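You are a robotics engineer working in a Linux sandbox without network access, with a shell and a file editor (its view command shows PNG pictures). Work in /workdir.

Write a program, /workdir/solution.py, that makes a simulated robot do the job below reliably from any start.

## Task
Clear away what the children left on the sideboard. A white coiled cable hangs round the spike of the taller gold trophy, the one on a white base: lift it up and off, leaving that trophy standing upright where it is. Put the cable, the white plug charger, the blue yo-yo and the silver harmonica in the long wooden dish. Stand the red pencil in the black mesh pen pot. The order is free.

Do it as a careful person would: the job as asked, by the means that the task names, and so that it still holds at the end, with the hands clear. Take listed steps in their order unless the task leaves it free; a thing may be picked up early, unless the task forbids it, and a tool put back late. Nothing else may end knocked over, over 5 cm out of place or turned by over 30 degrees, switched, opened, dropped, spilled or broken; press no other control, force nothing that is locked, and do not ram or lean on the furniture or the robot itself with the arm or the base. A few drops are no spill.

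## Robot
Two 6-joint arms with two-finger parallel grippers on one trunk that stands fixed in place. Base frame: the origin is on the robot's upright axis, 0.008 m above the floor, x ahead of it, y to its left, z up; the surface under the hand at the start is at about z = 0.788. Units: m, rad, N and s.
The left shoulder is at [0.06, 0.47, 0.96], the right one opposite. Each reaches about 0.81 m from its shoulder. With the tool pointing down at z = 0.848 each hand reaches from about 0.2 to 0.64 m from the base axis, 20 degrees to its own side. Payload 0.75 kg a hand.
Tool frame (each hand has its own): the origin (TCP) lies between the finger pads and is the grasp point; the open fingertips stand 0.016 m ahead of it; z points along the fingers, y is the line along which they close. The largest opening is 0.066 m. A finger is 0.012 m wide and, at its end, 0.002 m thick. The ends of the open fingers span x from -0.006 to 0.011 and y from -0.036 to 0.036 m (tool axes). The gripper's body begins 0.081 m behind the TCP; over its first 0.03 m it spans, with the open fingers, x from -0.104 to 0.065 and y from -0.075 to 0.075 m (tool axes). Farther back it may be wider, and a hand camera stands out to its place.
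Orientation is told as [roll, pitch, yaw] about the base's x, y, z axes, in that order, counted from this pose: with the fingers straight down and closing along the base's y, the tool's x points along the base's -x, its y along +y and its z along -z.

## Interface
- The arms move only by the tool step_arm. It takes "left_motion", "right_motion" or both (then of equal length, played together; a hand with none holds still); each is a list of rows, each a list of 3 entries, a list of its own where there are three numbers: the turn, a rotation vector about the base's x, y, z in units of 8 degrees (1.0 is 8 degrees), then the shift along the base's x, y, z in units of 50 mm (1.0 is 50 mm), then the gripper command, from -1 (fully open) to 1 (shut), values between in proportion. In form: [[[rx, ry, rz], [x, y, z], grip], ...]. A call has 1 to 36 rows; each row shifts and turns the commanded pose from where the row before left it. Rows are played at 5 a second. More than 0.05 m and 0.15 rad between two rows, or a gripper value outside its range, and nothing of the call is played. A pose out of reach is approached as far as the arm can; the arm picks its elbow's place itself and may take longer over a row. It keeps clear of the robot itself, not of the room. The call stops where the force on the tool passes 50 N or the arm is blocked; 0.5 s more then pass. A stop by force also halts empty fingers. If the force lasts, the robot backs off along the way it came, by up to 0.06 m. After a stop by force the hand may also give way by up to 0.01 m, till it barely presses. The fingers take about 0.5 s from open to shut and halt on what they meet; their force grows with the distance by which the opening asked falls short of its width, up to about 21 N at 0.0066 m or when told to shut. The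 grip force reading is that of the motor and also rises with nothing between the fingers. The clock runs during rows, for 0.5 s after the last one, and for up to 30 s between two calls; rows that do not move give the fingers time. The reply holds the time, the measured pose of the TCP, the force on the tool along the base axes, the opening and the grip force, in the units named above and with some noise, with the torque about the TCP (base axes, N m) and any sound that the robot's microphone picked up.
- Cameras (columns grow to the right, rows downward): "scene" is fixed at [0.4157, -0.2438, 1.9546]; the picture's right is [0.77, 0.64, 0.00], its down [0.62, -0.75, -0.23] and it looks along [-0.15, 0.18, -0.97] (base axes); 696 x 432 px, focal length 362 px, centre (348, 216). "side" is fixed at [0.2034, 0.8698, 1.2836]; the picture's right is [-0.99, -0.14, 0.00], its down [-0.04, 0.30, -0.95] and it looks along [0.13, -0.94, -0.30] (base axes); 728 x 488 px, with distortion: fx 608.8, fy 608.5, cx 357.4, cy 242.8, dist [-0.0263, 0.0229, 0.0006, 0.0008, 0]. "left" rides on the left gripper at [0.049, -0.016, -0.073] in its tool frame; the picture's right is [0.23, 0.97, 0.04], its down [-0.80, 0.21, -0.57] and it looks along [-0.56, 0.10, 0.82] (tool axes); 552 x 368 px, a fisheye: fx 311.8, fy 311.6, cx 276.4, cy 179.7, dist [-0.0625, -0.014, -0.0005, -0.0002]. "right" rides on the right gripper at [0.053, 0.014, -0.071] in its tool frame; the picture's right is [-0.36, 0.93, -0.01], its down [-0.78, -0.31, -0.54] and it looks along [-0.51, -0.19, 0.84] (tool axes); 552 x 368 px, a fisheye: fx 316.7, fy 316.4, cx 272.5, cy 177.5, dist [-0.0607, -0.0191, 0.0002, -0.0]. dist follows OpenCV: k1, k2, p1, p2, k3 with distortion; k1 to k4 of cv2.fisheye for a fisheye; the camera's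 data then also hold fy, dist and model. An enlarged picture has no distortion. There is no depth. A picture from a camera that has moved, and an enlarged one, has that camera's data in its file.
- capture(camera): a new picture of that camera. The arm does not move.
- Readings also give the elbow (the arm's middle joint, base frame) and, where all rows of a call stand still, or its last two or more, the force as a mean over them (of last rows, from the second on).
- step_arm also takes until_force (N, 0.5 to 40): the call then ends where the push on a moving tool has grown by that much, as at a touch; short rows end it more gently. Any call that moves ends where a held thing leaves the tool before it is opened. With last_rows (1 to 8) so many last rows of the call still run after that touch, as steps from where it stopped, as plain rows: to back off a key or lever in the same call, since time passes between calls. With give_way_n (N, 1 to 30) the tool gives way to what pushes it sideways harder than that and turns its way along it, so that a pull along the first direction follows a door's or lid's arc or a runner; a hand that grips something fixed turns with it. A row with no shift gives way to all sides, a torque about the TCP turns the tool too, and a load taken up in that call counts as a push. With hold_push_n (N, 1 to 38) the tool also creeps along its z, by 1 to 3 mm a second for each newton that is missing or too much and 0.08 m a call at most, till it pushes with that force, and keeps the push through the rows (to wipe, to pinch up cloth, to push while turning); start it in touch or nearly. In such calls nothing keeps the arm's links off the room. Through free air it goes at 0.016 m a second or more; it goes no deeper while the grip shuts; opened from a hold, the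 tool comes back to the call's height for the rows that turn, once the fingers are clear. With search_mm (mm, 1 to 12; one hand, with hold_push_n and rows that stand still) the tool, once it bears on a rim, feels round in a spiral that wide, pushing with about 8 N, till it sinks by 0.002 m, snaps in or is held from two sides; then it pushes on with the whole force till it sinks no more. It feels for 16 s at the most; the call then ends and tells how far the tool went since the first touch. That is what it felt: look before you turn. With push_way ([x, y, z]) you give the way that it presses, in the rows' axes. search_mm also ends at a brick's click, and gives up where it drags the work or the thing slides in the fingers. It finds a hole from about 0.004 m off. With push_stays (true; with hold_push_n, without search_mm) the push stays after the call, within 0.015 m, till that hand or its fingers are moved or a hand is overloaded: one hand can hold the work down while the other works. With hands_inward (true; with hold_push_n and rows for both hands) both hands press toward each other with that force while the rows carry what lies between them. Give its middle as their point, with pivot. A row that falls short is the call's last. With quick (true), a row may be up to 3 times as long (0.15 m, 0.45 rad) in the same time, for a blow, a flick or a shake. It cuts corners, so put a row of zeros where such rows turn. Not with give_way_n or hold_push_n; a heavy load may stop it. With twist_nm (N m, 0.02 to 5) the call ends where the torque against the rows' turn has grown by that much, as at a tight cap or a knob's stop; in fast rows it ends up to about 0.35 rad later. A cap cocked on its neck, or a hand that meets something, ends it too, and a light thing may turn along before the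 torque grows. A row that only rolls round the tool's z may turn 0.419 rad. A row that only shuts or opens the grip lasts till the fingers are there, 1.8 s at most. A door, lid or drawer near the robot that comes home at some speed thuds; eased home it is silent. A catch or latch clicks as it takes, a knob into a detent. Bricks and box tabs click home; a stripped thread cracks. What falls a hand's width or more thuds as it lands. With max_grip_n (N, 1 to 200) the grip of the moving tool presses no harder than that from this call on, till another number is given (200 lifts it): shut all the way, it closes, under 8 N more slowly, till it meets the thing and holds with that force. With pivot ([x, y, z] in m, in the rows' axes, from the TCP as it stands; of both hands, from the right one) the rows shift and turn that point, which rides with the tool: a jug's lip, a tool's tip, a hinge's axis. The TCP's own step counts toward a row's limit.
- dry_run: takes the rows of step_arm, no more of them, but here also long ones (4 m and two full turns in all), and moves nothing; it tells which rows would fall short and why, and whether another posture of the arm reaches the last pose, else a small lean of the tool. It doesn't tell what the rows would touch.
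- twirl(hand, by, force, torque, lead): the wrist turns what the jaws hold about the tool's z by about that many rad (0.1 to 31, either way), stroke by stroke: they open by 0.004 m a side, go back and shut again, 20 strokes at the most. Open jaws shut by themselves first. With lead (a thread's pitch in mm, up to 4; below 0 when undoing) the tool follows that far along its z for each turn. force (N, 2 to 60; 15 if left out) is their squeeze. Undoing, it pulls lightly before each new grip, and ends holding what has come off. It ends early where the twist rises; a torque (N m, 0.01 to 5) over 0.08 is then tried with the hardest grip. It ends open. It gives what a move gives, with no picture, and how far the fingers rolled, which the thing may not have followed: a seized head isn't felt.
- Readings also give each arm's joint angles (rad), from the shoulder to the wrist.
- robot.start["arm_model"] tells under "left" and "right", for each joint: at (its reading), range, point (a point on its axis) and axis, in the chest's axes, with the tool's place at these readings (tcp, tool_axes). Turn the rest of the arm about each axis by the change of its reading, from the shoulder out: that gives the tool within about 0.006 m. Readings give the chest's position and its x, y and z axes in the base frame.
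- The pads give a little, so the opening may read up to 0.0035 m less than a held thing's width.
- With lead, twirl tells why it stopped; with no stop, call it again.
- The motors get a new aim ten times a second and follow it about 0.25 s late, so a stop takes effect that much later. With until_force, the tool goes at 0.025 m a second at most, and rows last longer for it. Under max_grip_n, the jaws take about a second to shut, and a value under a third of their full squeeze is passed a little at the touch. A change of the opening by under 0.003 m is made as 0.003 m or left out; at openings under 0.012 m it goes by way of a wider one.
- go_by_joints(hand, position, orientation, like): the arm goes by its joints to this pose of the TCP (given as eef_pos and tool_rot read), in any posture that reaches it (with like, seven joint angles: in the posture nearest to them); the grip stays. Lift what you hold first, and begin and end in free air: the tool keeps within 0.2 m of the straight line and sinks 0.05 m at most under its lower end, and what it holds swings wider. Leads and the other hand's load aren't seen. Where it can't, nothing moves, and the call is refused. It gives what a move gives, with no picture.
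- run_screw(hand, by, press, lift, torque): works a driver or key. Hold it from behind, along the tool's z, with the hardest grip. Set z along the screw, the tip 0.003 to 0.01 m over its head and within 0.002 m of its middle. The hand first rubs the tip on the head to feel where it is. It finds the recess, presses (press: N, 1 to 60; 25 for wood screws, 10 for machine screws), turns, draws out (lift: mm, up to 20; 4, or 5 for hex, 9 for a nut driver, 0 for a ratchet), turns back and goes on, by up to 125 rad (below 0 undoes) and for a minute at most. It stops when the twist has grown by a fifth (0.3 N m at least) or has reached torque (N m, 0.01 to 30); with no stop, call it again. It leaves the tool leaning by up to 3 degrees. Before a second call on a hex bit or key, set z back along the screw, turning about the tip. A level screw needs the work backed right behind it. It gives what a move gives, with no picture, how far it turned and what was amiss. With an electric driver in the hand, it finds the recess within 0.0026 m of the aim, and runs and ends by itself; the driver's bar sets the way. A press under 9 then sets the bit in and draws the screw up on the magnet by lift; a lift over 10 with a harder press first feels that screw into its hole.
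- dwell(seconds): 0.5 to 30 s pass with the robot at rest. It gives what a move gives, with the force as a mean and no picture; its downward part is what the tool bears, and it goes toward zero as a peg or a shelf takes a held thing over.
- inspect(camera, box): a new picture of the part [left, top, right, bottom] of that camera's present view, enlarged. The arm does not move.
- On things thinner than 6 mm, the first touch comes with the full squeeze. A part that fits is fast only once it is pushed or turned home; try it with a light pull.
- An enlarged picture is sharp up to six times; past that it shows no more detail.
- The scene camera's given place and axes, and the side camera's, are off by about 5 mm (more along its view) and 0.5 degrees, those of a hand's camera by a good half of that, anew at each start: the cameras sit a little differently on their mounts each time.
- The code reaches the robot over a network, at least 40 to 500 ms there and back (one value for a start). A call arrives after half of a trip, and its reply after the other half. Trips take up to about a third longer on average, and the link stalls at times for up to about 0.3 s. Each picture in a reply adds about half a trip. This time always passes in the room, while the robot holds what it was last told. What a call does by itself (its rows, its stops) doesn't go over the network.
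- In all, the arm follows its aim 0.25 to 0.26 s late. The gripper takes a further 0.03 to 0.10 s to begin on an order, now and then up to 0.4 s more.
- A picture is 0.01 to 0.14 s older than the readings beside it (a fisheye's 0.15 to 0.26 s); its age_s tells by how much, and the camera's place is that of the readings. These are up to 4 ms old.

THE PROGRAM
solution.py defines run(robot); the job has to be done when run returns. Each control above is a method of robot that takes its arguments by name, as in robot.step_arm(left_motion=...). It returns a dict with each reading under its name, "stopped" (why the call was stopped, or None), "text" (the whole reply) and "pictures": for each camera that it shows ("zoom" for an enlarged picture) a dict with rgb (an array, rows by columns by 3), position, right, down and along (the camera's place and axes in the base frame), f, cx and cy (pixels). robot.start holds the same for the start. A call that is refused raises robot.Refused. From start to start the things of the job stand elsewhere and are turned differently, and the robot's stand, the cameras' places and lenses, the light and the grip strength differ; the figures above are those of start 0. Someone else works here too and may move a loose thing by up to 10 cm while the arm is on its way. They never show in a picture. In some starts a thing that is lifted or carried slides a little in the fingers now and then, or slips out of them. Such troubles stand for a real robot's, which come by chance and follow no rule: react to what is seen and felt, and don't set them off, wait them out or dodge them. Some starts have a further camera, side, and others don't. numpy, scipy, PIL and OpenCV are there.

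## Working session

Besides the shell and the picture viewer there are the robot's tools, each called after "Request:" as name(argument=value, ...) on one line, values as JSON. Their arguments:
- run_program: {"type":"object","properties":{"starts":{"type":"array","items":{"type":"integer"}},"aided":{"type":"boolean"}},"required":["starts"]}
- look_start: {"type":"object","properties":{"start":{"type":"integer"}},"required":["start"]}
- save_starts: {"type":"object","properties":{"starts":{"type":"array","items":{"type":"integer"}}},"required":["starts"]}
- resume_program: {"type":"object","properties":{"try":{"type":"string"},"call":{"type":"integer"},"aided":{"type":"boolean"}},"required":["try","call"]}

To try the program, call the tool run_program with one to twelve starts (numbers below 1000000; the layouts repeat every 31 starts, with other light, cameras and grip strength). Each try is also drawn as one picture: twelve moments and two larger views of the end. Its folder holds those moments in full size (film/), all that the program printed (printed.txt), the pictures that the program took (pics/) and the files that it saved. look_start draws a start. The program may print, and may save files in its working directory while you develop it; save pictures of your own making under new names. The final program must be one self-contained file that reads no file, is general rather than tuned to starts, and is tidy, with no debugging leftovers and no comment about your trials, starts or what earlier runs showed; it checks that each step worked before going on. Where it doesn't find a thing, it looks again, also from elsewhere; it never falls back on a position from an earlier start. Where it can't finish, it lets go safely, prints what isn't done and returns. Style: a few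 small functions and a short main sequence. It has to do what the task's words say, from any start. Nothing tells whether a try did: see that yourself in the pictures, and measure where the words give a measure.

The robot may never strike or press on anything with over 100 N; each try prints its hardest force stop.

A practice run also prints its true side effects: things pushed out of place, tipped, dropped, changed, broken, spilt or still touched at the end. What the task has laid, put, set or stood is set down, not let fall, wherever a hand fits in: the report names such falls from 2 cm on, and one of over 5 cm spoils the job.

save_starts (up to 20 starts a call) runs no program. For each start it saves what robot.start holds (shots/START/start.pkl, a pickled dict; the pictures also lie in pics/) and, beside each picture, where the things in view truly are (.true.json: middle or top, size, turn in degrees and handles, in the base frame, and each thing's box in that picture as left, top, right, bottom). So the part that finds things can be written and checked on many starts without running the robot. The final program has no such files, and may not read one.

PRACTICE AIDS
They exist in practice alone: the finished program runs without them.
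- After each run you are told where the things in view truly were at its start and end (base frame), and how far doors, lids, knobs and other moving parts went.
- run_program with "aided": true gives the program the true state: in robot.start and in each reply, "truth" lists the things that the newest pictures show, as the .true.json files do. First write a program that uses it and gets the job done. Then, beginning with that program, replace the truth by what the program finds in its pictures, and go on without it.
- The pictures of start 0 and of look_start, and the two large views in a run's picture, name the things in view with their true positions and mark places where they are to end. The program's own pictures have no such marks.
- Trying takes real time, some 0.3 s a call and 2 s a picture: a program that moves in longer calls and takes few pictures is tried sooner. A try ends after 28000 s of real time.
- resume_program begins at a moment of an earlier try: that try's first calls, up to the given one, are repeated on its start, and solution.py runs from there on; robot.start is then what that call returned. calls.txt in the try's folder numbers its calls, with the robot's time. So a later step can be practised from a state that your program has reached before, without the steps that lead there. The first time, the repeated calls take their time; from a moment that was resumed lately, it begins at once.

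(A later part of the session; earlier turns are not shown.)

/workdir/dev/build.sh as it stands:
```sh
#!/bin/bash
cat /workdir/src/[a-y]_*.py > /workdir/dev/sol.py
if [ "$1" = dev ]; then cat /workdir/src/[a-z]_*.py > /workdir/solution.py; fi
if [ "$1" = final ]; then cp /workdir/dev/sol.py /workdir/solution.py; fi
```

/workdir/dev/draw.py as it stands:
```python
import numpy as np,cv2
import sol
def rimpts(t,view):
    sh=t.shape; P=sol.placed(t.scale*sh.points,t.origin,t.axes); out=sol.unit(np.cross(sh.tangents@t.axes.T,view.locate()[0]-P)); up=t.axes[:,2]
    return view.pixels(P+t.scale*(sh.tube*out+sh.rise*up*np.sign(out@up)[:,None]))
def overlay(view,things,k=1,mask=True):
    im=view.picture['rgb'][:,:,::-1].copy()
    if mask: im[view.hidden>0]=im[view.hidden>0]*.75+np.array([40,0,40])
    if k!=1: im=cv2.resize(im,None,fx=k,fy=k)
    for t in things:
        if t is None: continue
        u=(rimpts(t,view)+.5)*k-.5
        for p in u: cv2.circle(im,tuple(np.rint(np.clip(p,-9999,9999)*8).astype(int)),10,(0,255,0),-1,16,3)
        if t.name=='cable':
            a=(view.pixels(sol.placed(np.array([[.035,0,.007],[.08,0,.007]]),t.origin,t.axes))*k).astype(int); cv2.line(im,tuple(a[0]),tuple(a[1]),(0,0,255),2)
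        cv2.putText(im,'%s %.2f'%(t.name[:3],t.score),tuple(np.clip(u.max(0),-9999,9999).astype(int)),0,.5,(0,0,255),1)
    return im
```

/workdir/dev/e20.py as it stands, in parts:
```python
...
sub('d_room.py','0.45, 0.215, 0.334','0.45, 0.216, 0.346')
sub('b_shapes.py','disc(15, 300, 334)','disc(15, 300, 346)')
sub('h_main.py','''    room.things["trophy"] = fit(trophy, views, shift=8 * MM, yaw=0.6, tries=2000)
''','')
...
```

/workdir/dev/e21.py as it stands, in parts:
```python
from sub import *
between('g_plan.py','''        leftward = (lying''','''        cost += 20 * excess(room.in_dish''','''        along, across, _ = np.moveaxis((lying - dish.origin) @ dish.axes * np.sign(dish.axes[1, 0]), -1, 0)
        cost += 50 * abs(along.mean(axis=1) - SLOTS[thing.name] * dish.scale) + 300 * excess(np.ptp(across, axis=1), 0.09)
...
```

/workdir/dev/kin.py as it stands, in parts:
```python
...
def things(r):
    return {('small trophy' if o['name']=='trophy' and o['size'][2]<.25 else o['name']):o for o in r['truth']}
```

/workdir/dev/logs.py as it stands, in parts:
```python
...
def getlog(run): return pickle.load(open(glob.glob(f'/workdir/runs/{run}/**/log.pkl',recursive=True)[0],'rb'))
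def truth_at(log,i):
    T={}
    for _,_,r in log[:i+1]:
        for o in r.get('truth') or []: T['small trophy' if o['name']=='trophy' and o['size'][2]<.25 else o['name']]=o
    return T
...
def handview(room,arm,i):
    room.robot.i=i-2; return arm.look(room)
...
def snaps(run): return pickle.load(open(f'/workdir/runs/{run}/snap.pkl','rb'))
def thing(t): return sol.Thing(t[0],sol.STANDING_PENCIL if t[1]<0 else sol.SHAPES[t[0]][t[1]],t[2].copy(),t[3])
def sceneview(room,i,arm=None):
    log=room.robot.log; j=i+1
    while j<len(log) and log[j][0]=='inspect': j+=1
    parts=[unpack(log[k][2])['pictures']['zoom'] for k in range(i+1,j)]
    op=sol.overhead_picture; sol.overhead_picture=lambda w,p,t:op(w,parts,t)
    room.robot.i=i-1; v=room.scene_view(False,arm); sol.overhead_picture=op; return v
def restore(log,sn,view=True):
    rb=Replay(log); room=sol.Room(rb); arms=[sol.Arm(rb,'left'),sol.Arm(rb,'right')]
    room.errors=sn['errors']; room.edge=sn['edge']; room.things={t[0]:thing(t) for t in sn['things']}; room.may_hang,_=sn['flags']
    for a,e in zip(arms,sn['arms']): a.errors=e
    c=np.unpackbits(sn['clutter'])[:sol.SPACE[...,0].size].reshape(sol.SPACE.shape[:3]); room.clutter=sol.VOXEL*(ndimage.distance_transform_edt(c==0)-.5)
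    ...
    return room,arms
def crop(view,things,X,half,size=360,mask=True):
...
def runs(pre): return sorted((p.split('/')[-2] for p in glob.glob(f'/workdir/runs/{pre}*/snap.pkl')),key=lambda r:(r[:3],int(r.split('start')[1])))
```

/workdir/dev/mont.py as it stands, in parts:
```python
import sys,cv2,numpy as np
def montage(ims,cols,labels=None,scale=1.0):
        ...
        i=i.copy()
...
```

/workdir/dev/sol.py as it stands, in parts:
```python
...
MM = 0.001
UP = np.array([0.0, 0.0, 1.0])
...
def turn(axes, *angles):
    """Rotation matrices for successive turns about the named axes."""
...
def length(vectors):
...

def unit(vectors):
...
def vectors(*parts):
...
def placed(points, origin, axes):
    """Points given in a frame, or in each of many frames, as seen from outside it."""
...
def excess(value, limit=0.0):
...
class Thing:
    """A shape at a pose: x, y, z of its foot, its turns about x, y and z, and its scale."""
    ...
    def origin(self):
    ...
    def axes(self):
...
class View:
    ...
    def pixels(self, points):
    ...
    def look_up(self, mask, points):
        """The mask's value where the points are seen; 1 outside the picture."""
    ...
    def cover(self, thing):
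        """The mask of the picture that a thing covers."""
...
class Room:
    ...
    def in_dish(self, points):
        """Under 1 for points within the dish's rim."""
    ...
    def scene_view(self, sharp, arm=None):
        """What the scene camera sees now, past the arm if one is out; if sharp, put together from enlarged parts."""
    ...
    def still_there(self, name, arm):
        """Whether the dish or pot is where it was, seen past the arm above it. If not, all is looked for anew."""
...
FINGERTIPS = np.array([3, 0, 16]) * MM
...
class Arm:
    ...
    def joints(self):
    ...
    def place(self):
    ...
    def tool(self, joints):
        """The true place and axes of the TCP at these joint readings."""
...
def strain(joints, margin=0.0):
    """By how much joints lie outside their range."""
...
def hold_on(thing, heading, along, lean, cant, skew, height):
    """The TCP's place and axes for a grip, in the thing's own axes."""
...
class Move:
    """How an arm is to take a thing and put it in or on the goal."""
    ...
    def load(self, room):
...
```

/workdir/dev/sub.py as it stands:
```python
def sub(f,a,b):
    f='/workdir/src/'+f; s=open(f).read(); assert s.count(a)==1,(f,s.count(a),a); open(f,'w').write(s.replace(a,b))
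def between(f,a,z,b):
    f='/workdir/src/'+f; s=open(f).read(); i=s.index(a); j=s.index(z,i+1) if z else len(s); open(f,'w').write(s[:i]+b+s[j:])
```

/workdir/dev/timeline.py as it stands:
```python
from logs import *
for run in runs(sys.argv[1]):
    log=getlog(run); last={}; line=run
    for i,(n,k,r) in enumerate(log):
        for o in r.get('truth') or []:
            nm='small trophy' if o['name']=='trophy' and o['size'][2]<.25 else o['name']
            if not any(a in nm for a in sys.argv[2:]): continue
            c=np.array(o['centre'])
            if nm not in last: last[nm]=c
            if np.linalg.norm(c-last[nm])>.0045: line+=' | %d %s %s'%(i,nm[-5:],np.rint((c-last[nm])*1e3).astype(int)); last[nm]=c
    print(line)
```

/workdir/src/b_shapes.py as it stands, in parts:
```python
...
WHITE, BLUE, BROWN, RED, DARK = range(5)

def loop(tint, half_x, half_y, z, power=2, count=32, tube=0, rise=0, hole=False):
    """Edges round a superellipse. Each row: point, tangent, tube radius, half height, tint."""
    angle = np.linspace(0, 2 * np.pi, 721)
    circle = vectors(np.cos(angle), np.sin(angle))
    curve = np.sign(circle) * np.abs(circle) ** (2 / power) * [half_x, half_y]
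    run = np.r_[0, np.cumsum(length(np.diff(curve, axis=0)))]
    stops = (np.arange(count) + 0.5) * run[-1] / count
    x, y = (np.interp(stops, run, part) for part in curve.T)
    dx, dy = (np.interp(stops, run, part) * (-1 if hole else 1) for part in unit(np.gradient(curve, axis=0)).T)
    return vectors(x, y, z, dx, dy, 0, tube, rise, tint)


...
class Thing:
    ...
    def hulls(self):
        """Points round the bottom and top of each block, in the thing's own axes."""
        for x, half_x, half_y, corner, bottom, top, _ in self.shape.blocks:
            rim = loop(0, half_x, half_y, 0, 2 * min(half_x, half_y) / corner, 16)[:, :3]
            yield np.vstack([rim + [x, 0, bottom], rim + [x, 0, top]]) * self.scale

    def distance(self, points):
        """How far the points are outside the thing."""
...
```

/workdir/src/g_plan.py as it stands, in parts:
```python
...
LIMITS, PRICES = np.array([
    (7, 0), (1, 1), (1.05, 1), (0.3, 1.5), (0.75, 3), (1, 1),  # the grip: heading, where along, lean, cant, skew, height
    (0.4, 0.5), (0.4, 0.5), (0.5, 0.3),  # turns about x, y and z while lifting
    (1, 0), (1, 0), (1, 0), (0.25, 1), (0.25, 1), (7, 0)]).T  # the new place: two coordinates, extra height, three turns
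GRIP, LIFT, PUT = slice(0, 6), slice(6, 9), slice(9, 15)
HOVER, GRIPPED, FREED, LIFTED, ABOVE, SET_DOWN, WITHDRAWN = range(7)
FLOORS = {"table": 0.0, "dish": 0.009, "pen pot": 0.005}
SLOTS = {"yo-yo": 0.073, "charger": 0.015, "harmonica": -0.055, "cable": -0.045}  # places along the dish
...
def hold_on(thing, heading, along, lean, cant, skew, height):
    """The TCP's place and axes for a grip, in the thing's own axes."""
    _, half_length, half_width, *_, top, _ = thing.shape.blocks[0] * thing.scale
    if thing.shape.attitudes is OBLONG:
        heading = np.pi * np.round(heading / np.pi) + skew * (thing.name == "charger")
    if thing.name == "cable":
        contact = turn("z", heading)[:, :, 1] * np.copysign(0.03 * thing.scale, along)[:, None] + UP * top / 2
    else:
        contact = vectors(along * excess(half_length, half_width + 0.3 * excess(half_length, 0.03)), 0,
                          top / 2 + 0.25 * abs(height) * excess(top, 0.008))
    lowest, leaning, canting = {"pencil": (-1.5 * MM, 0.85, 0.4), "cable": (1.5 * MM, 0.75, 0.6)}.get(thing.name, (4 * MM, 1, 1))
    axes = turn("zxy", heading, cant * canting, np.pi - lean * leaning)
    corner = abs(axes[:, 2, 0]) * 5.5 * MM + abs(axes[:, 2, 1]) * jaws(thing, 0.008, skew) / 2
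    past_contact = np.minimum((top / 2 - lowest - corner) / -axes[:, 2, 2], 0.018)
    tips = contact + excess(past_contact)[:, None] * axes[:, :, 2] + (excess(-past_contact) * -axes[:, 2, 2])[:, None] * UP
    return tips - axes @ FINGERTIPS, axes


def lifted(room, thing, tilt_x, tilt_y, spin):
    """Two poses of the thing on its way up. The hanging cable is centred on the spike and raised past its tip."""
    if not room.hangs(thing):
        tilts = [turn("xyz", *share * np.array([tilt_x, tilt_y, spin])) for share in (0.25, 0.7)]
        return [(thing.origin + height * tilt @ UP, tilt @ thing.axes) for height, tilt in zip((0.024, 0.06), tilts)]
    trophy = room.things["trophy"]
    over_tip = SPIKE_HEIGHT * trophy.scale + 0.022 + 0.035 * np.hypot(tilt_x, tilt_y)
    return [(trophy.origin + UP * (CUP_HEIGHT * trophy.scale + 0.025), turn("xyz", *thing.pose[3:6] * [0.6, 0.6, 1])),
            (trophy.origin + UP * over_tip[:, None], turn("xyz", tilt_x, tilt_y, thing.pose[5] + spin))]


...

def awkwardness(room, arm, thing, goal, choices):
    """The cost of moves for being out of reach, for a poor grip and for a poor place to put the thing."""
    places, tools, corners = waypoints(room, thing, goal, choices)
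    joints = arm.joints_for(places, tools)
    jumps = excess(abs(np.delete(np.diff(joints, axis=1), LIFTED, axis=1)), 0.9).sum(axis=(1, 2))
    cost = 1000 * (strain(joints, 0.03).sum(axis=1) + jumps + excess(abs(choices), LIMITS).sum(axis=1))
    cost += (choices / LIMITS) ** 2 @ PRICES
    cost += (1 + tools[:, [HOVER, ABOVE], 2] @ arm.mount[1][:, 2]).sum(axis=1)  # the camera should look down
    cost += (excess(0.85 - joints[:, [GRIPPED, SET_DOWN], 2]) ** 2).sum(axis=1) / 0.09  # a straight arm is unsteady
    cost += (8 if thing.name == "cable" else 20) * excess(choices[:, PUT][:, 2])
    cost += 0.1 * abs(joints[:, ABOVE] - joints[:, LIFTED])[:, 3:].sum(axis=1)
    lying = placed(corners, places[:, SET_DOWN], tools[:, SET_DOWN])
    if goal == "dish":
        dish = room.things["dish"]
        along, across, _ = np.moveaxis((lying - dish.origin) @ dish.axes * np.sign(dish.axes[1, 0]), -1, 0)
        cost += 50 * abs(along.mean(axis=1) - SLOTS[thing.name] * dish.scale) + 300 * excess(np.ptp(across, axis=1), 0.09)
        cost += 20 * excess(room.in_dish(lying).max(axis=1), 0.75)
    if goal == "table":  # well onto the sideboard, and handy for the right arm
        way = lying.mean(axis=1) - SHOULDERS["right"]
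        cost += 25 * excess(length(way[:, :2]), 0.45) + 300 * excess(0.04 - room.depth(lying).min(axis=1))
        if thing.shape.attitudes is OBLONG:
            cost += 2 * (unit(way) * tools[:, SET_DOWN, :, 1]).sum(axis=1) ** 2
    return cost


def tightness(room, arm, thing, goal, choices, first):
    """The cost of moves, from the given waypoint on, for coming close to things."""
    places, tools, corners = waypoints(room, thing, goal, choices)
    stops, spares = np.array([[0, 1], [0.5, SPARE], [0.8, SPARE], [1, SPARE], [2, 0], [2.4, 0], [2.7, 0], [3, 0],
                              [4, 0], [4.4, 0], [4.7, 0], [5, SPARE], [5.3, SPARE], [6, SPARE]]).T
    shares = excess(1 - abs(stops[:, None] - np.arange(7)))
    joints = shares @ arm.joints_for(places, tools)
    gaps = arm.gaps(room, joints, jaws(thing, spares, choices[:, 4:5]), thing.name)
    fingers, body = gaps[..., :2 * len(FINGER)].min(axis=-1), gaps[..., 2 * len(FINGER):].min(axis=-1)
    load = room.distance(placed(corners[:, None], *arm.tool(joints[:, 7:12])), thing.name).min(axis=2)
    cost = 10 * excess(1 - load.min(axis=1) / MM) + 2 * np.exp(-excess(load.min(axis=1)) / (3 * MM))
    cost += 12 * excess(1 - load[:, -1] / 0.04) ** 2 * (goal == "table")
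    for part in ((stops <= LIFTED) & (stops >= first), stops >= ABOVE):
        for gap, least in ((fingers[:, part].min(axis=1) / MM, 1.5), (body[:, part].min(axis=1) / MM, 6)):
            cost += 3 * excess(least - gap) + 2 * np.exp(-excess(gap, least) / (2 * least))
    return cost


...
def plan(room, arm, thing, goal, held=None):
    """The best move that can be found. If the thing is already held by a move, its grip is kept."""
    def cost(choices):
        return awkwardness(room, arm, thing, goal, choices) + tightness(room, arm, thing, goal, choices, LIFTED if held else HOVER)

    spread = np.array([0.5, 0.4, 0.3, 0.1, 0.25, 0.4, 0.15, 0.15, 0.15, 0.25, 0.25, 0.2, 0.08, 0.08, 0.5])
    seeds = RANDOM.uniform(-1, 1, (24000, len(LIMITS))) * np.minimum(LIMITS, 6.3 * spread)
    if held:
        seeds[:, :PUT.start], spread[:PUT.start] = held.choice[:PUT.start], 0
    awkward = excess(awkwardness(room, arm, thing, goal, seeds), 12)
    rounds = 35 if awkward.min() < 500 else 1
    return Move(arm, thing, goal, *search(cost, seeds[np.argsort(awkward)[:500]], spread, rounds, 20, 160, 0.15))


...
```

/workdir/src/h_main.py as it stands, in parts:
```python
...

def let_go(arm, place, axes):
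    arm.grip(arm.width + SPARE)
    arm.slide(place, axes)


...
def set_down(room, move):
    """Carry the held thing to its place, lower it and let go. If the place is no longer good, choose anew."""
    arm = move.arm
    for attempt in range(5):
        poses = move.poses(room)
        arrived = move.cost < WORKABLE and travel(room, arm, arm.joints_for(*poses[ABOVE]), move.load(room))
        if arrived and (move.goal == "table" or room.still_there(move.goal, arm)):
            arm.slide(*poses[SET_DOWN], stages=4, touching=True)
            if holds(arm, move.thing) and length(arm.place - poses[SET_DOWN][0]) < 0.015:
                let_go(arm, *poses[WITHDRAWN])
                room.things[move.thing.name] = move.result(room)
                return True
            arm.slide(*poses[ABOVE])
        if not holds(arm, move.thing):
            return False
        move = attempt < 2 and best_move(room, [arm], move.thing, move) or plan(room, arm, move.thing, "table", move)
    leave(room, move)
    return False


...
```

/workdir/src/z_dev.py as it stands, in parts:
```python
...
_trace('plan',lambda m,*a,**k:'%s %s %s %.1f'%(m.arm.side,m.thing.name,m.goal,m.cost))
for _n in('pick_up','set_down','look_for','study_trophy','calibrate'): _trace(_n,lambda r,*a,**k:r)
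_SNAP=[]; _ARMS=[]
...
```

View /workdir/runs/011_start16/probe.png

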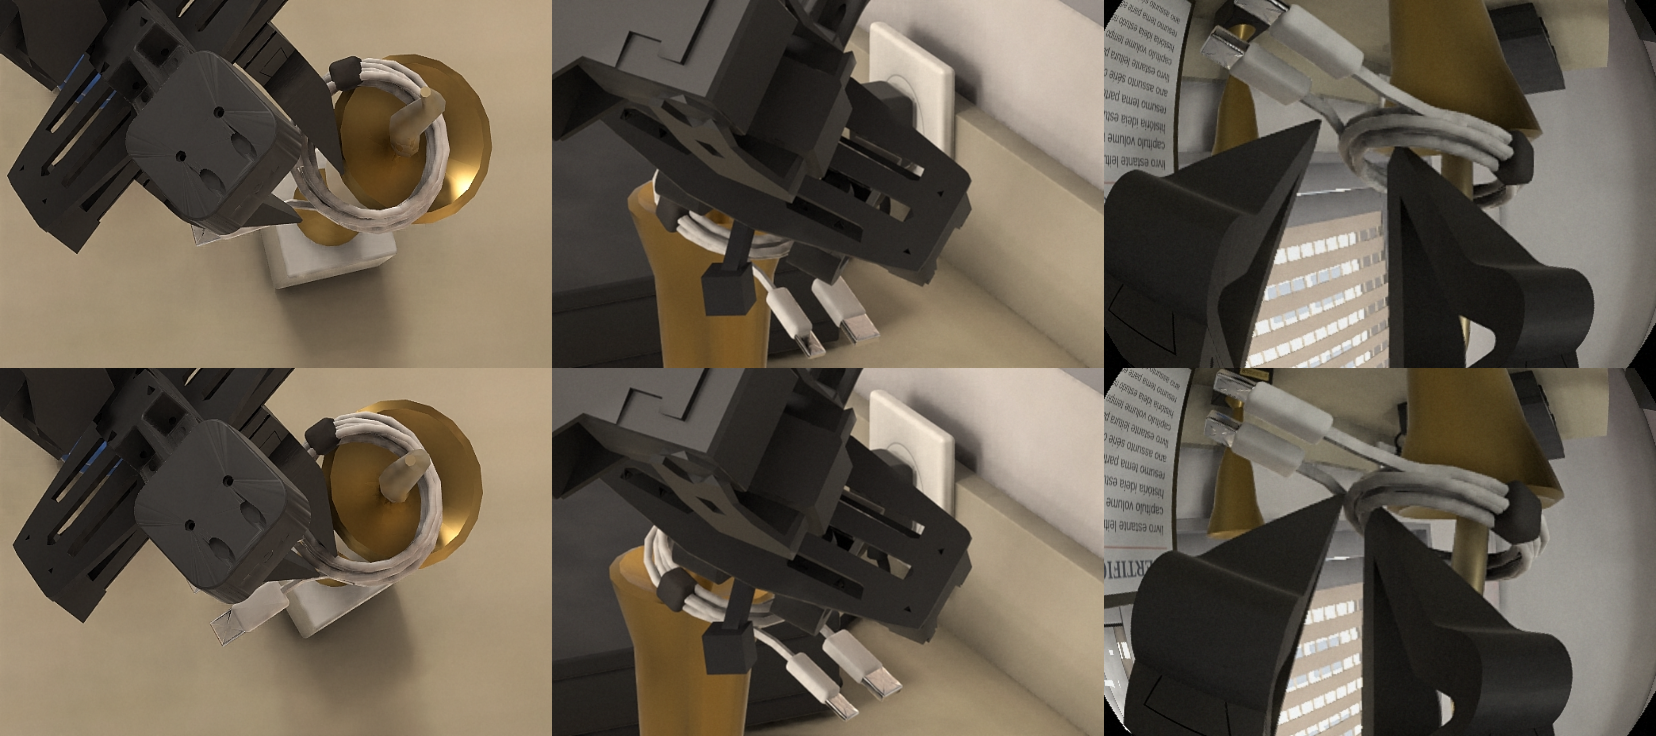

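```bash
cd /workdir/dev && cat > t21.py <<'E'
from logs import *
for run in [r for p in sys.argv[1:] for r in runs(p)]:
    log=getlog(run); S=snaps(run); line=run[4:]
    for sn in S:
        if sn['tag']=='move' and sn['move'][1][0]=='cable':
            side,th,goal,ch,cost=sn['move']; th=thing(th)
            I=[i for i in range(sn['n'],min(len(log),sn['n']+25)) if log[i][0]=='step_arm' and list(log[i][1].values())[0][0][2]==1]
            if not I: continue
            i=I[0]; a,b,c=[truth_at(log,k)['coiled cable'] for k in (i-1,i,i+1)]; ta,tb=[truth_at(log,k)['trophy'] for k in (sn['n'],i+6)]
            hold,ax=sol.hold_on(th,*ch[None,:6].T); ax=th.axes@ax[0]
            radial=-th.axes@(sol.turn('z',ch[0])[:,1]*np.sign(ch[1])); fwd=np.sign(np.cross(radial,ax[:,2])[2])
            dy=((b['yaw']-a['yaw']+90)%180-90)*fwd if 'yaw' in a and 'yaw' in b else np.nan
            tang=sol.unit(np.cross(sol.UP,radial))*fwd; d=(np.array(b['centre'])-a['centre'])*1e3
            line+=' | %s lean %.2f fwd-turn %.0f dc rad %.0f tan %.0f z %.0f w %.1f'%('HANG' if th.origin[2]>.95 else 'flat',ch[2],dy,d@radial,d@tang,d[2],log[i][2][side+'_gripper_width']*1e3)
            if th.origin[2]>.95: line+=' tro %.0f %.0f'%(np.linalg.norm(np.array(ta['centre'])-tb['centre'])*1e3,tb['yaw']-ta['yaw'])
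    print(line)
E
python3 t21.py 009 010
```

```text
start4 | HANG lean -1.03 fwd-turn nan dc rad -10 tan -6 z -1 w 4.4 tro 0 0 | HANG lean -0.92 fwd-turn nan dc rad -5 tan -10 z 1 w 5.4 tro 1 1 | flat lean -0.15 fwd-turn nan dc rad -3 tan -1 z 0 w 5.1
start5 | HANG lean -0.99 fwd-turn -9 dc rad -2 tan -6 z 7 w 10.7 tro 1 0 | flat lean 0.29 fwd-turn -4 dc rad -2 tan -4 z 0 w 11.5
start7 | HANG lean -1.05 fwd-turn nan dc rad -9 tan -5 z 0 w 5.0 tro 1 0 | flat lean -0.18 fwd-turn nan dc rad -1 tan 3 z 0 w 7.3
start10 | HANG lean -1.03 fwd-turn -10 dc rad -2 tan -6 z 2 w 9.2 tro 1 0 | flat lean -0.13 fwd-turn 1 dc rad -2 tan 0 z 0 w 9.5
start11 | HANG lean -0.85 fwd-turn -3 dc rad -3 tan -1 z 0 w 13.1 tro 1 1 | flat lean 0.00 fwd-turn -3 dc rad -1 tan -2 z 0 w 12.4
start12 | HANG lean 1.05 fwd-turn nan dc rad -6 tan -3 z 0 w 4.7 tro 7 -1 | flat lean -0.08 fwd-turn nan dc rad 4 tan -2 z 0 w 9.0
start13 | HANG lean 1.04 fwd-turn nan dc rad -6 tan -0 z 2 w 6.3 tro 1 -1
start14 | HANG lean -0.88 fwd-turn -2 dc rad 0 tan -1 z 0 w 13.3 tro 2 2 | flat lean -0.42 fwd-turn -1 dc rad -2 tan 1 z 1 w 12.6
start15 | HANG lean -0.97 fwd-turn -10 dc rad -1 tan -3 z 0 w 11.6 tro 1 0 | flat lean -0.27 fwd-turn 2 dc rad -3 tan 2 z 0 w 8.9
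start16 | HANG lean 1.00 fwd-turn -20 dc rad 0 tan -1 z 2 w 9.6 tro 18 25 | flat lean -0.22 fwd-turn -4 dc rad -1 tan -1 z 1 w 11.5
start19 | HANG lean 1.05 fwd-turn -12 dc rad -5 tan -6 z 5 w 11.6 tro 1 0 | flat lean -0.50 fwd-turn 1 dc rad -0 tan 1 z 0 w 11.2
start20 | HANG lean 1.03 fwd-turn -4 dc rad -4 tan -2 z 3 w 11.6 tro 0 1 | flat lean 0.72 fwd-turn -3 dc rad -3 tan -1 z 0 w 8.7
start21 | HANG lean -1.05 fwd-turn nan dc rad -7 tan -4 z 1 w 5.3 tro 0 0 | flat lean -0.40 fwd-turn nan dc rad -7 tan -3 z 0 w 5.0
start22 | HANG lean 1.05 fwd-turn nan dc rad -10 tan -2 z 2 w 5.9 tro 0 0 | flat lean -0.45 fwd-turn nan dc rad -3 tan 1 z 0 w 8.4
start23 | HANG lean -0.93 fwd-turn nan dc rad -4 tan -1 z 0 w 5.0 tro 1 -1 | flat lean 0.40 fwd-turn nan dc rad -3 tan 0 z 0 w 5.0
start24 | HANG lean -0.83 fwd-turn -9 dc rad -3 tan -2 z 0 w 12.6 tro 1 2 | flat lean 0.97 fwd-turn -6 dc rad -2 tan -2 z 0 w 12.3
start25 | HANG lean -0.99 fwd-turn nan dc rad -5 tan -2 z 0 w 5.9 tro 0 0 | flat lean -0.31 fwd-turn nan dc rad -4 tan 1 z 0 w 5.9
start26 | HANG lean 1.05 fwd-turn nan dc rad -2 tan -4 z 0 w 6.7 tro 0 0 | flat lean -0.06 fwd-turn nan dc rad -6 tan 0 z 0 w 6.7
start27 | HANG lean -1.03 fwd-turn -18 dc rad -0 tan -12 z 3 w 10.7 tro 0 0 | flat lean -0.52 fwd-turn -0 dc rad 1 tan 0 z 0 w 11.8
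start29 | HANG lean 1.03 fwd-turn -1 dc rad 2 tan 2 z -2 w 13.0 tro 1 1 | flat lean 0.43 fwd-turn -1 dc rad 0 tan 0 z 0 w 12.9
```

```bash
cd /workdir/dev && cat > vpen.py <<'E'
from logs import *
ims=[];lab=[]
for run in [r for p in sys.argv[1:] for r in runs(p)]:
    log=getlog(run); SN=snaps(run)
    k=[k for k,s in enumerate(SN) if s['tag']=='move' and s['move'][1][0]=='pencil'][0]
    room,arms=restore(log,SN[k],False); side,th,goal,ch,cost=SN[k]['move']; arm=arms[side=='right']; n=SN[k+1]['n']
    hv=handview(room,arm,n); sv=sceneview(room,n-2,arm); mv=sol.Move(arm,thing(th),goal,ch,cost)
    P=sol.placed(mv.load(room)[1],*arm.tool(arm.joints)); T=truth_at(log,n)['coloured pencil']
    print(run,side,'along %.2f lean %.2f'%(ch[1],ch[2]),'centre err',(T['centre']-P.mean(0))*1e3,'in tool',(T['centre']-P.mean(0))@arm.tool(arm.joints)[1]*1e3,'w %.1f'%(arm.width*1e3),'tool z',arm.tool(arm.joints)[1][:,2]*10,'x up %.1f'%arm.tool(arm.joints)[1][2,0])
    a=hv.picture['rgb'][:,:,::-1].copy()
    for p in hv.pixels(P): cv2.circle(a,tuple(p.clip(-999,999).astype(int)),1,(0,255,0),-1)
    ims+=[cv2.resize(a,(414,276)),crop(sv,[],P.mean(0),.13,276,False)]; lab+=[run[4:]]
ims=[np.hstack(ims[i:i+2]) for i in range(0,len(ims),2)]
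cv2.imwrite('../view/m1.png',montage(ims,3,lab,.85))
E
python3 vpen.py 010
```

```text
010_start15 right along 0.83 lean 0.44 centre err [ 2.1 -1.9  2. ] in tool [3.  0.  1.7] w 6.6 tool z [ 6.9 -5.9 -4.2] x up 0.9
010_start16 right along 0.79 lean 0.38 centre err [0.9 3.7 3.7] in tool [4.8 0.9 2. ] w 5.9 tool z [-0.1  9.2 -3.8] x up 0.9
010_start19 right along 0.79 lean 0.63 centre err [ 8.  -8.2  9. ] in tool [13.7 -1.5  4.7] w 6.5 tool z [ 5.1 -6.7 -5.4] x up 0.8
010_start20 right along 0.97 lean 0.79 centre err [ 1.2 -1.9  1.5] in tool [2.4 0.8 0.7] w 6.6 tool z [ 6.4 -4.4 -6.3] x up 0.8
010_start21 left along 0.83 lean 0.46 centre err [-4.4 -4.6 -0.7] in tool [1.  5.1 3.7] w 6.7 tool z [ 1.4 -9.  -4.1] x up 0.9
010_start22 right along 0.86 lean 0.46 centre err [ 8.2 26.3 14.3] in tool [24.7  1.3 18.8] w 5.9 tool z [ 2.3  8.7 -4.3] x up 0.9
010_start23 right along 0.85 lean 0.26 centre err [-14.2  14.3   1. ] in tool [ 7.7 -5.9 17.6] w 5.8 tool z [-4.3  8.3 -3.5] x up 0.9
010_start24 right along 0.79 lean 0.41 centre err [-0.1  4.4  2.5] in tool [ 4.  -0.3  3. ] w 6.4 tool z [ 0.3  9.1 -4.1] x up 0.9
010_start25 right along 0.84 lean 0.49 centre err [-0.   0.7  3.1] in tool [ 2.5 -0.2 -2. ] w 6.6 tool z [ 2.8 -8.6 -4.4] x up 0.9
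010_start26 right along 0.78 lean 0.55 centre err [-0.3 -0.3  1.6] in tool [ 1.5  0.4 -0.6] w 6.7 tool z [ 1.9 -8.5 -5. ] x up 0.9
010_start27 right along 0.75 lean 0.53 centre err [0.3 4.8 0.8] in tool [ 2.9 -1.4  3.6] w 5.7 tool z [ 3.2  8.1 -4.9] x up 0.9
010_start29 right along 0.78 lean 0.56 centre err [2.4 3.2 3.6] in tool [4.9 1.7 1.5] w 6.4 tool z [ 2.   8.6 -4.8] x up 0.9
```

View /workdir/view/m1.png

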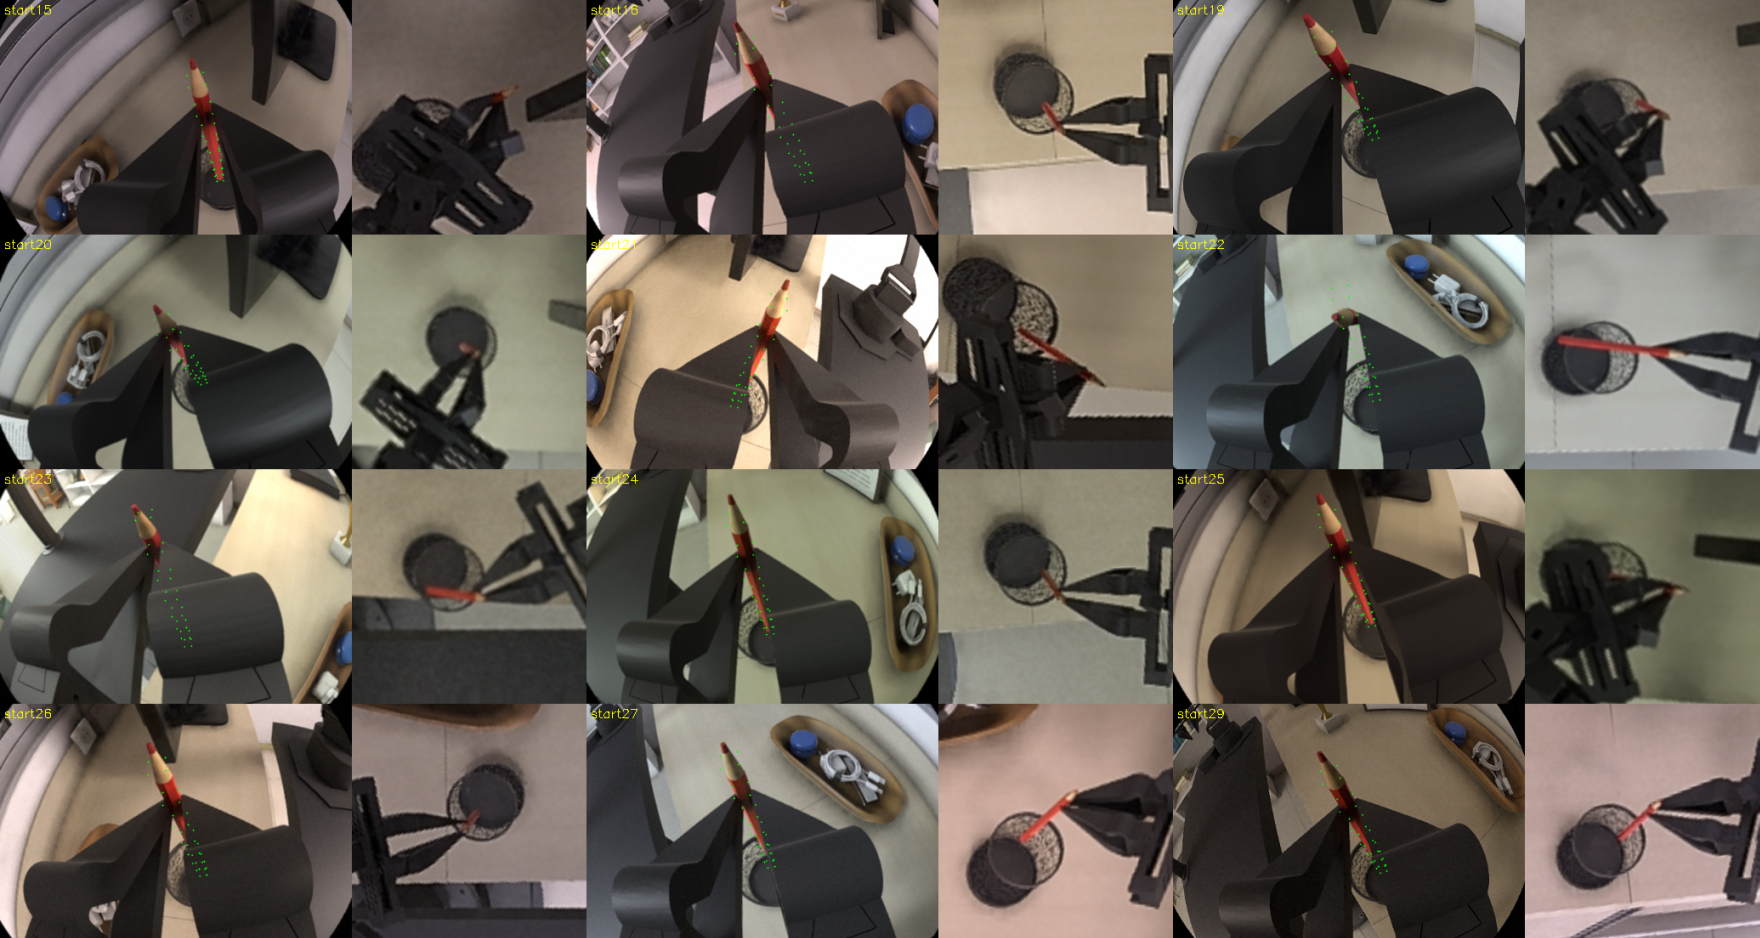

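```bash
cd /workdir/dev && cat > t22.py <<'E'
from logs import *
for run in runs('010'):
    log=getlog(run); SN=snaps(run)
    k=[k for k,s in enumerate(SN) if s['tag']=='move' and s['move'][1][0]=='pencil'][0]
    room,arms=restore(log,SN[k],False); p=thing([s for s in SN[k:] if s['tag']=='end'][0]['seen'])
    E=sol.placed(np.array([[-.067,0,0],[.083,0,0]]),p.origin,p.axes); print(run[4:],np.round(room.in_dish(E)**(1/3.3),2).tolist(),end='; ')
E
python3 t22.py; echo; for s in 22 23 27; do python3 timeline.py 010_start$s charg | cut -c1-100; done
```

```text
start15 [1.72, 4.18]; start16 [1.67, 2.52]; start19 [0.83, 2.93]; start20 [1.67, 2.84]; start21 [1.78, 2.84]; start22 [0.81, 2.86]; start23 [0.9, 3.07]; start24 [2.47, 4.57]; start25 [2.2, 1.76]; start26 [1.36, 3.1]; start27 [1.42, 2.58]; start29 [1.79, 3.95]; 
010_start22 | 130 arger [36 58  0] | 131 arger [13 19  0] | 148 arger [-4 -5  0] | 149 arger [-3 -4 
010_start23 | 130 arger [-34  87   0] | 148 arger [ 0 -1 24] | 149 arger [ 1  3 35] | 150 arger [ 22
010_start27 | 131 arger [-24 -19   0] | 152 arger [ 0  1 24] | 153 arger [ 3  0 37] | 154 arger [ 23
```

```bash
cd /workdir/dev && cat > e22.py <<'E'
from sub import *
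sub('g_plan.py','''    (0.4, 0.5), (0.4, 0.5), (0.5, 0.3),  # turns about x, y and z while lifting
''','''    (0.4, 0.5), (0.4, 0.5), (0.5, 0.3), (0.05, 1), (0.05, 1),  # the lift: turns about x, y and z, shifts along x and y
''')
sub('g_plan.py','slice(6, 9), slice(9, 15)','slice(6, 11), slice(11, 17)')
sub('g_plan.py','0.15, 0.15, 0.15, 0.25,','0.15, 0.15, 0.15, 0.012, 0.012, 0.25,')
sub('g_plan.py','def lifted(room, thing, tilt_x, tilt_y, spin):','def lifted(room, thing, tilt_x, tilt_y, spin, x, y):')
sub('g_plan.py','''        tilts = [turn("xyz", *share * np.array([tilt_x, tilt_y, spin])) for share in (0.25, 0.7)]
        return [(thing.origin + height * tilt @ UP, tilt @ thing.axes) for height, tilt in zip((0.024, 0.06), tilts)]
''','''        return [(thing.origin + vectors(x, y, z), turn("xyz", *share * np.array([tilt_x, tilt_y, spin])) @ thing.axes)
                for z, share in ((0.016, 0.15), (0.06, 0.7))]
''')
sub('g_plan.py','"pen pot": 0.005}','"pen pot": 0.002}')
sub('g_plan.py','''    return tips - axes @ FINGERTIPS, axes
''','''    if thing.name == "cable":  # leaning fingers pinch the top of the coil, short of the tips
        tips += 7 * MM * axes[:, :, 2] * [1, 1, 0]
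    return tips - axes @ FINGERTIPS, axes
''')
between('g_plan.py','''    load = room.distance(placed(corners[:, None]''','''    for part in ((stops''','''    load = room.distance(placed(corners[:, None], *arm.tool(joints[:, 4:12])), thing.name).min(axis=2)
    rising, sinking = load[:, :4].min(axis=1), load[:, 4:].min(axis=1)
    cost = 10 * excess(1 - sinking / MM) + 2 * np.exp(-excess(sinking) / (3 * MM))
    cost += 3 * excess(1 - rising / 0.012) * (first == HOVER) + 12 * excess(1 - load[:, -1] / 0.04) ** 2 * (goal == "table")
''')
sub('g_plan.py','def awkwardness(room, arm, thing, goal, choices):','def awkwardness(room, arm, thing, goal, choices, first):')
sub('g_plan.py','''"""The cost of moves for being out of reach, for a poor grip and for a poor place to put the thing."""''','''"""The cost of moves, from the given waypoint on, for being out of reach, for a poor grip and for a poor place."""''')
between('g_plan.py','''    jumps = excess(''','''    cost += (1 + tools''','''    jumps = excess(abs(np.diff(joints, axis=1)), 0.9).sum(axis=2) * (np.arange(WITHDRAWN) != LIFTED)
    used = abs(choices / LIMITS) * (np.arange(len(LIMITS)) >= (PUT.start if first else 0))
    cost = 1000 * np.hstack([strain(joints, 0.03)[:, first:], jumps[:, first:], excess(used, 1)]).sum(axis=1)
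    cost += used ** 2 @ PRICES
''')
sub('g_plan.py','''        return awkwardness(room, arm, thing, goal, choices) + tightness(room, arm, thing, goal, choices, LIFTED if held else HOVER)

''','''        return sum(part(room, arm, thing, goal, choices, first) for part in (awkwardness, tightness))

    first = ABOVE if held else HOVER
''')
sub('g_plan.py','goal, seeds), 12)','goal, seeds, first), 12)')
sub('g_plan.py','''    for part in ((stops <= LIFTED) & (stops >= first), stops >= ABOVE):
''','''    for part in [stops >= ABOVE] + [stops <= LIFTED] * (first == HOVER):
''')
sub('b_shapes.py','hole=False):','hole=False, start=0.5):')
sub('b_shapes.py','(np.arange(count) + 0.5)','(np.arange(count) + start)')
sub('b_shapes.py','/ corner, 16)[:, :3]','/ corner, 16, start=0)[:, :3]')
sub('h_main.py','''def let_go(''','''def hangs_straight(room, move):
    """Whether the held pencil sits in the fingers as it was gripped. If it has swivelled, the move is corrected."""
    view, swivels = room.scene_view(False, move.arm), np.linspace(-0.9, 0.9, 37)
    holds, axes = hold_on(move.thing, *(move.choice[GRIP] + np.outer(swivels, np.arange(6) == LEAN)).T)
    shaft = vectors(np.linspace(-0.063, 0.063, 22), 0, 3.5 * MM)
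    shafts = placed((shaft - holds[:, None]) @ axes, *move.arm.tool(move.arm.joints))
    red = np.argwhere(view.tints[RED][::2, ::2] > 1.2)[:, ::-1] * 2
    gaps = np.minimum(length(view.pixels(shafts)[:, :, None] - red), 25)
    unexplained = gaps.min(axis=1).sum(axis=1) / 200
    unseen = (gaps.min(axis=2, initial=25) * (1 - view.look_up(view.hidden, shafts))).mean(axis=1)
    swivel = swivels[np.argmin(unexplained + unseen + 3 * abs(swivels))]
    if abs(swivel) > 0.12:
        move.choice[LEAN] += swivel
    return abs(swivel) <= 0.12


def let_go(''')
sub('h_main.py','''        if arrived and (move.goal == "table" or room.still_there(move.goal, arm)):
''','''        ready = arrived and (move.goal == "table" or room.still_there(move.goal, arm))
        if ready and (move.goal != "pen pot" or hangs_straight(room, move)):
''')
sub('g_plan.py','GRIP, LIFT, PUT = slice(0, 6),','LEAN, GRIP, LIFT, PUT = 2, slice(0, 6),')
sub('z_dev.py',"'study_trophy','calibrate')","'study_trophy','calibrate','hangs_straight')")
E
python3 e22.py && ./build.sh dev && cat >> logs.py <<'E'
def choice(ch): return np.insert(ch,9,[0,0]) if len(ch)==15 else ch.copy()
E
cat > t23.py <<'E'
from logs import *
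for run in [r for p in sys.argv[1:] for r in runs(p)]:
    log=getlog(run); SN=snaps(run)
    for k in [k for k,s in enumerate(SN[:-1]) if s['tag']=='move' and s['move'][2]=='pen pot' and SN[k+1]['tag']=='still']:
        room,arms=restore(log,SN[k],False); side,th,goal,ch,cost=SN[k]['move']; arm=arms[side=='right']; n=SN[k+1]['n']
        if log[n][1].get('camera')!=side: continue
        hv=handview(room,arm,n); mv=sol.Move(arm,thing(th),goal,choice(ch),cost); pl,ax=arm.tool(arm.joints)
        P=sol.placed(mv.load(room)[1],pl,ax); T=truth_at(log,n)['coloured pencil']; g=pl+ax@[.003,0,.013]
        a,b=(P.mean(0)-g)@ax,(T['centre']-g)@ax
        room.robot.i=n-3; r=sol.hangs_straight(room,mv)
        print(run,'true %.2f'%((np.arctan2(b[0],b[2])-np.arctan2(a[0],a[2]))),r,'%.2f'%(mv.choice[2]-ch[2]))
E
python3 t23.py 008 009 010
```

```text
008_start0 true -0.07 True 0.00
008_start1 true 0.08 False -0.20
008_start2 true -0.03 True 0.00
008_start3 true -0.06 True 0.00
008_start6 true -0.08 True 0.00
008_start9 true -0.05 True 0.00
009_start4 true 0.05 True 0.00
009_start5 true 0.07 True 0.00
009_start7 true 0.03 False -0.20
009_start10 true 0.14 True 0.00
009_start11 true 0.04 True 0.00
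009_start14 true 0.02 True 0.00
010_start15 true 0.07 True 0.00
010_start16 true 0.10 True 0.00
010_start19 true 0.38 True 0.00
010_start20 true 0.04 True 0.00
010_start21 true 0.09 True 0.00
010_start22 true 0.81 False 0.70
010_start22 true 0.05 True 0.00
010_start23 true 0.48 False 0.45
010_start24 true 0.12 False -0.25
010_start25 true -0.02 True 0.00
010_start26 true 0.00 True 0.00
010_start27 true 0.13 False 0.20
010_start29 true 0.10 True 0.00
```

```bash
cd /workdir/dev && cat > v23.py <<'E'
from logs import *
ims=[];lab=[]
for run in ['008_start1','009_start7','010_start24','010_start19','010_start27']:
    log=getlog(run); SN=snaps(run)
    for k in [k for k,s in enumerate(SN[:-1]) if s['tag']=='move' and s['move'][2]=='pen pot' and SN[k+1]['tag']=='still'][:1]:
        room,arms=restore(log,SN[k],False); side,th,goal,ch,cost=SN[k]['move']; arm=arms[side=='right']; n=SN[k+1]['n']
        hv=handview(room,arm,n); mv=sol.Move(arm,thing(th),goal,choice(ch),cost); pl,ax=arm.tool(arm.joints)
        P=sol.placed(mv.load(room)[1],pl,ax); sv=sceneview(room,n-2,arm)
        a=crop(sv,[],P.mean(0),.08,320,False)
        sv.picture['rgb'][sv.tints[sol.RED]>.7]=(255,255,0);sv.picture['rgb'][sv.tints[sol.RED]>1.2]=(255,0,0)
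        for p in sv.pixels(P): cv2.circle(sv.picture['rgb'],tuple(p.astype(int)),0,(0,255,0),-1)
        ims.append(np.vstack([a,crop(sv,[],P.mean(0),.08,320,True)])); lab.append(run)
cv2.imwrite('../view/m1.png',montage(ims,5,lab))
E
python3 v23.py
```

```text
(no output)
```

View /workdir/view/m1.png

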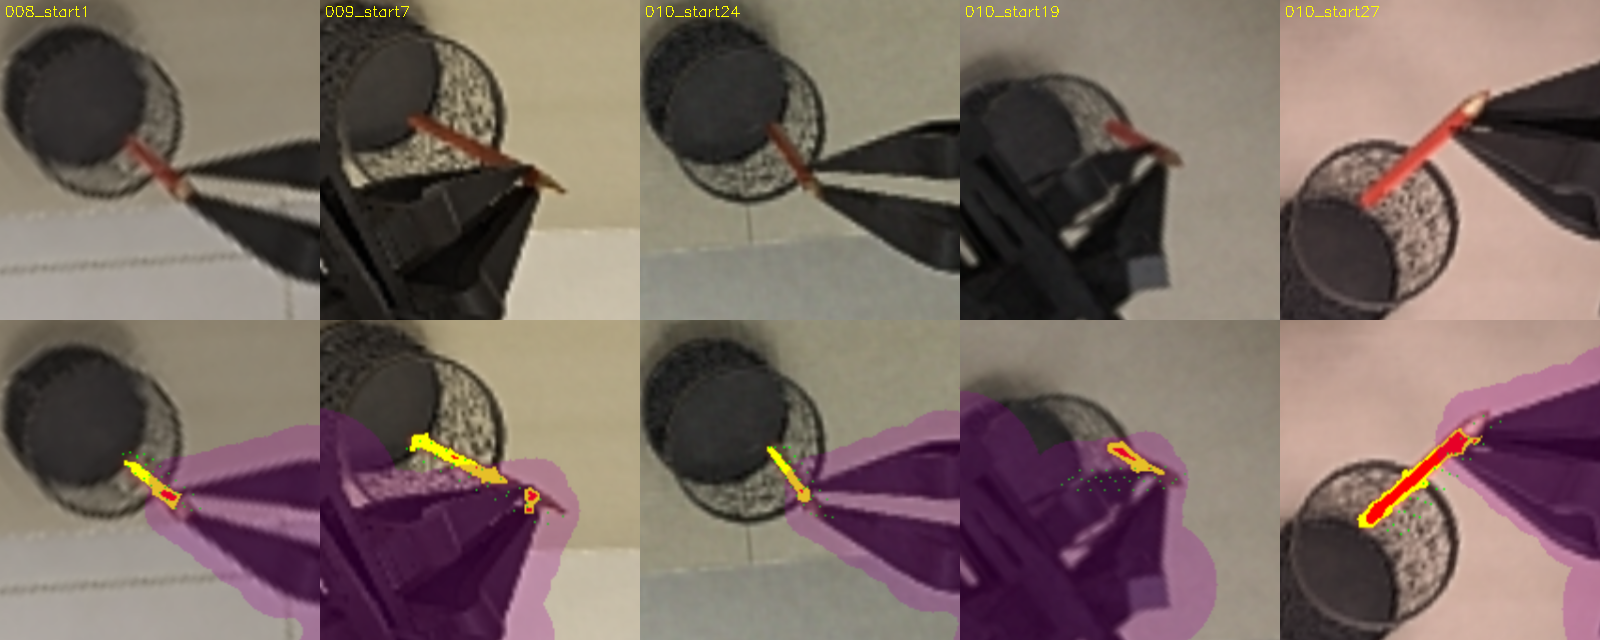

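```bash
cd /workdir/dev && cat > e23.py <<'E'
from sub import *
sub('h_main.py','[::2, ::2] > 1.2)','[::2, ::2] > 0.75)')
sub('h_main.py','''    unexplained = gaps.min(axis=1).sum(axis=1) / 200
''','''    unexplained = gaps.min(axis=1).sum(axis=1) / max((gaps.min(axis=(0, 1)) < 25).sum(), 30)
''')
E
python3 e23.py && ./build.sh dev && python3 t23.py 008 009 010 | awk '{printf "%s %s %s; ", $1,$3,$5}'; cat > t24.py <<'E'
from logs import *
for run in [r for p in sys.argv[1:] for r in runs(p)]:
    log=getlog(run); SN=[s for s in snaps(run) if s['tag']=='survey']; line=run
    for sn in (SN[1],SN[-1]):
        room,_=restore(log,sn); v=room.view; m=v.cover(sol.Thing("pencil", sol.STANDING_PENCIL, room.things["pen pot"].pose))>0
        line+=' %s'%[int((v.tints[sol.RED][m]>t).sum()) for t in (.75,1,1.4)]
    d=v.cover(room.things['dish'])>0; print(line,'dish',[int((v.tints[sol.RED][d]>t).sum()) for t in (.75,1,1.4)])
E
echo; python3 t24.py 009 010
```

```text
008_start0 -0.07 0.00; 008_start1 0.08 0.00; 008_start2 -0.03 0.00; 008_start3 -0.06 0.00; 008_start6 -0.08 0.00; 008_start9 -0.05 0.00; 009_start4 0.05 0.00; 009_start5 0.07 0.00; 009_start7 0.03 0.00; 009_start10 0.14 0.00; 009_start11 0.04 0.00; 009_start14 0.02 0.00; 010_start15 0.07 0.00; 010_start16 0.10 0.00; 010_start19 0.38 0.30; 010_start20 0.04 0.00; 010_start21 0.09 0.00; 010_start22 0.81 0.70; 010_start22 0.05 0.00; 010_start23 0.48 0.45; 010_start24 0.12 0.00; 010_start25 -0.02 0.00; 010_start26 0.00 0.00; 010_start27 0.13 0.20; 010_start29 0.10 0.00; 
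009_start4 [0, 0, 0] [357, 206, 47] dish [0, 0, 0]
009_start5 [0, 0, 0] [906, 826, 682] dish [0, 0, 0]
009_start7 [0, 0, 0] [838, 738, 533] dish [0, 0, 0]
009_start10 [0, 0, 0] [331, 288, 200] dish [0, 0, 0]
009_start11 [0, 0, 0] [730, 667, 560] dish [21, 0, 0]
009_start12 [0, 0, 0] [0, 0, 0] dish [0, 0, 0]
009_start13 [0, 0, 0] [0, 0, 0] dish [0, 0, 0]
009_start14 [0, 0, 0] [1048, 967, 811] dish [0, 0, 0]
010_start15 [0, 0, 0] [1215, 1109, 903] dish [0, 0, 0]
010_start16 [0, 0, 0] [296, 241, 161] dish [0, 0, 0]
010_start19 [0, 0, 0] [699, 594, 417] dish [0, 0, 0]
010_start20 [0, 0, 0] [163, 136, 53] dish [0, 0, 0]
010_start21 [0, 0, 0] [1148, 1049, 847] dish [10, 0, 0]
010_start22 [0, 0, 0] [1131, 1005, 767] dish [0, 0, 0]
010_start23 [0, 0, 0] [929, 808, 606] dish [2, 0, 0]
010_start24 [0, 0, 0] [587, 503, 142] dish [0, 0, 0]
010_start25 [0, 0, 0] [421, 322, 55] dish [0, 0, 0]
010_start26 [0, 0, 0] [289, 230, 108] dish [0, 0, 0]
010_start27 [0, 0, 0] [1097, 999, 807] dish [0, 0, 0]
010_start29 [0, 0, 0] [571, 473, 284] dish [0, 0, 0]
```

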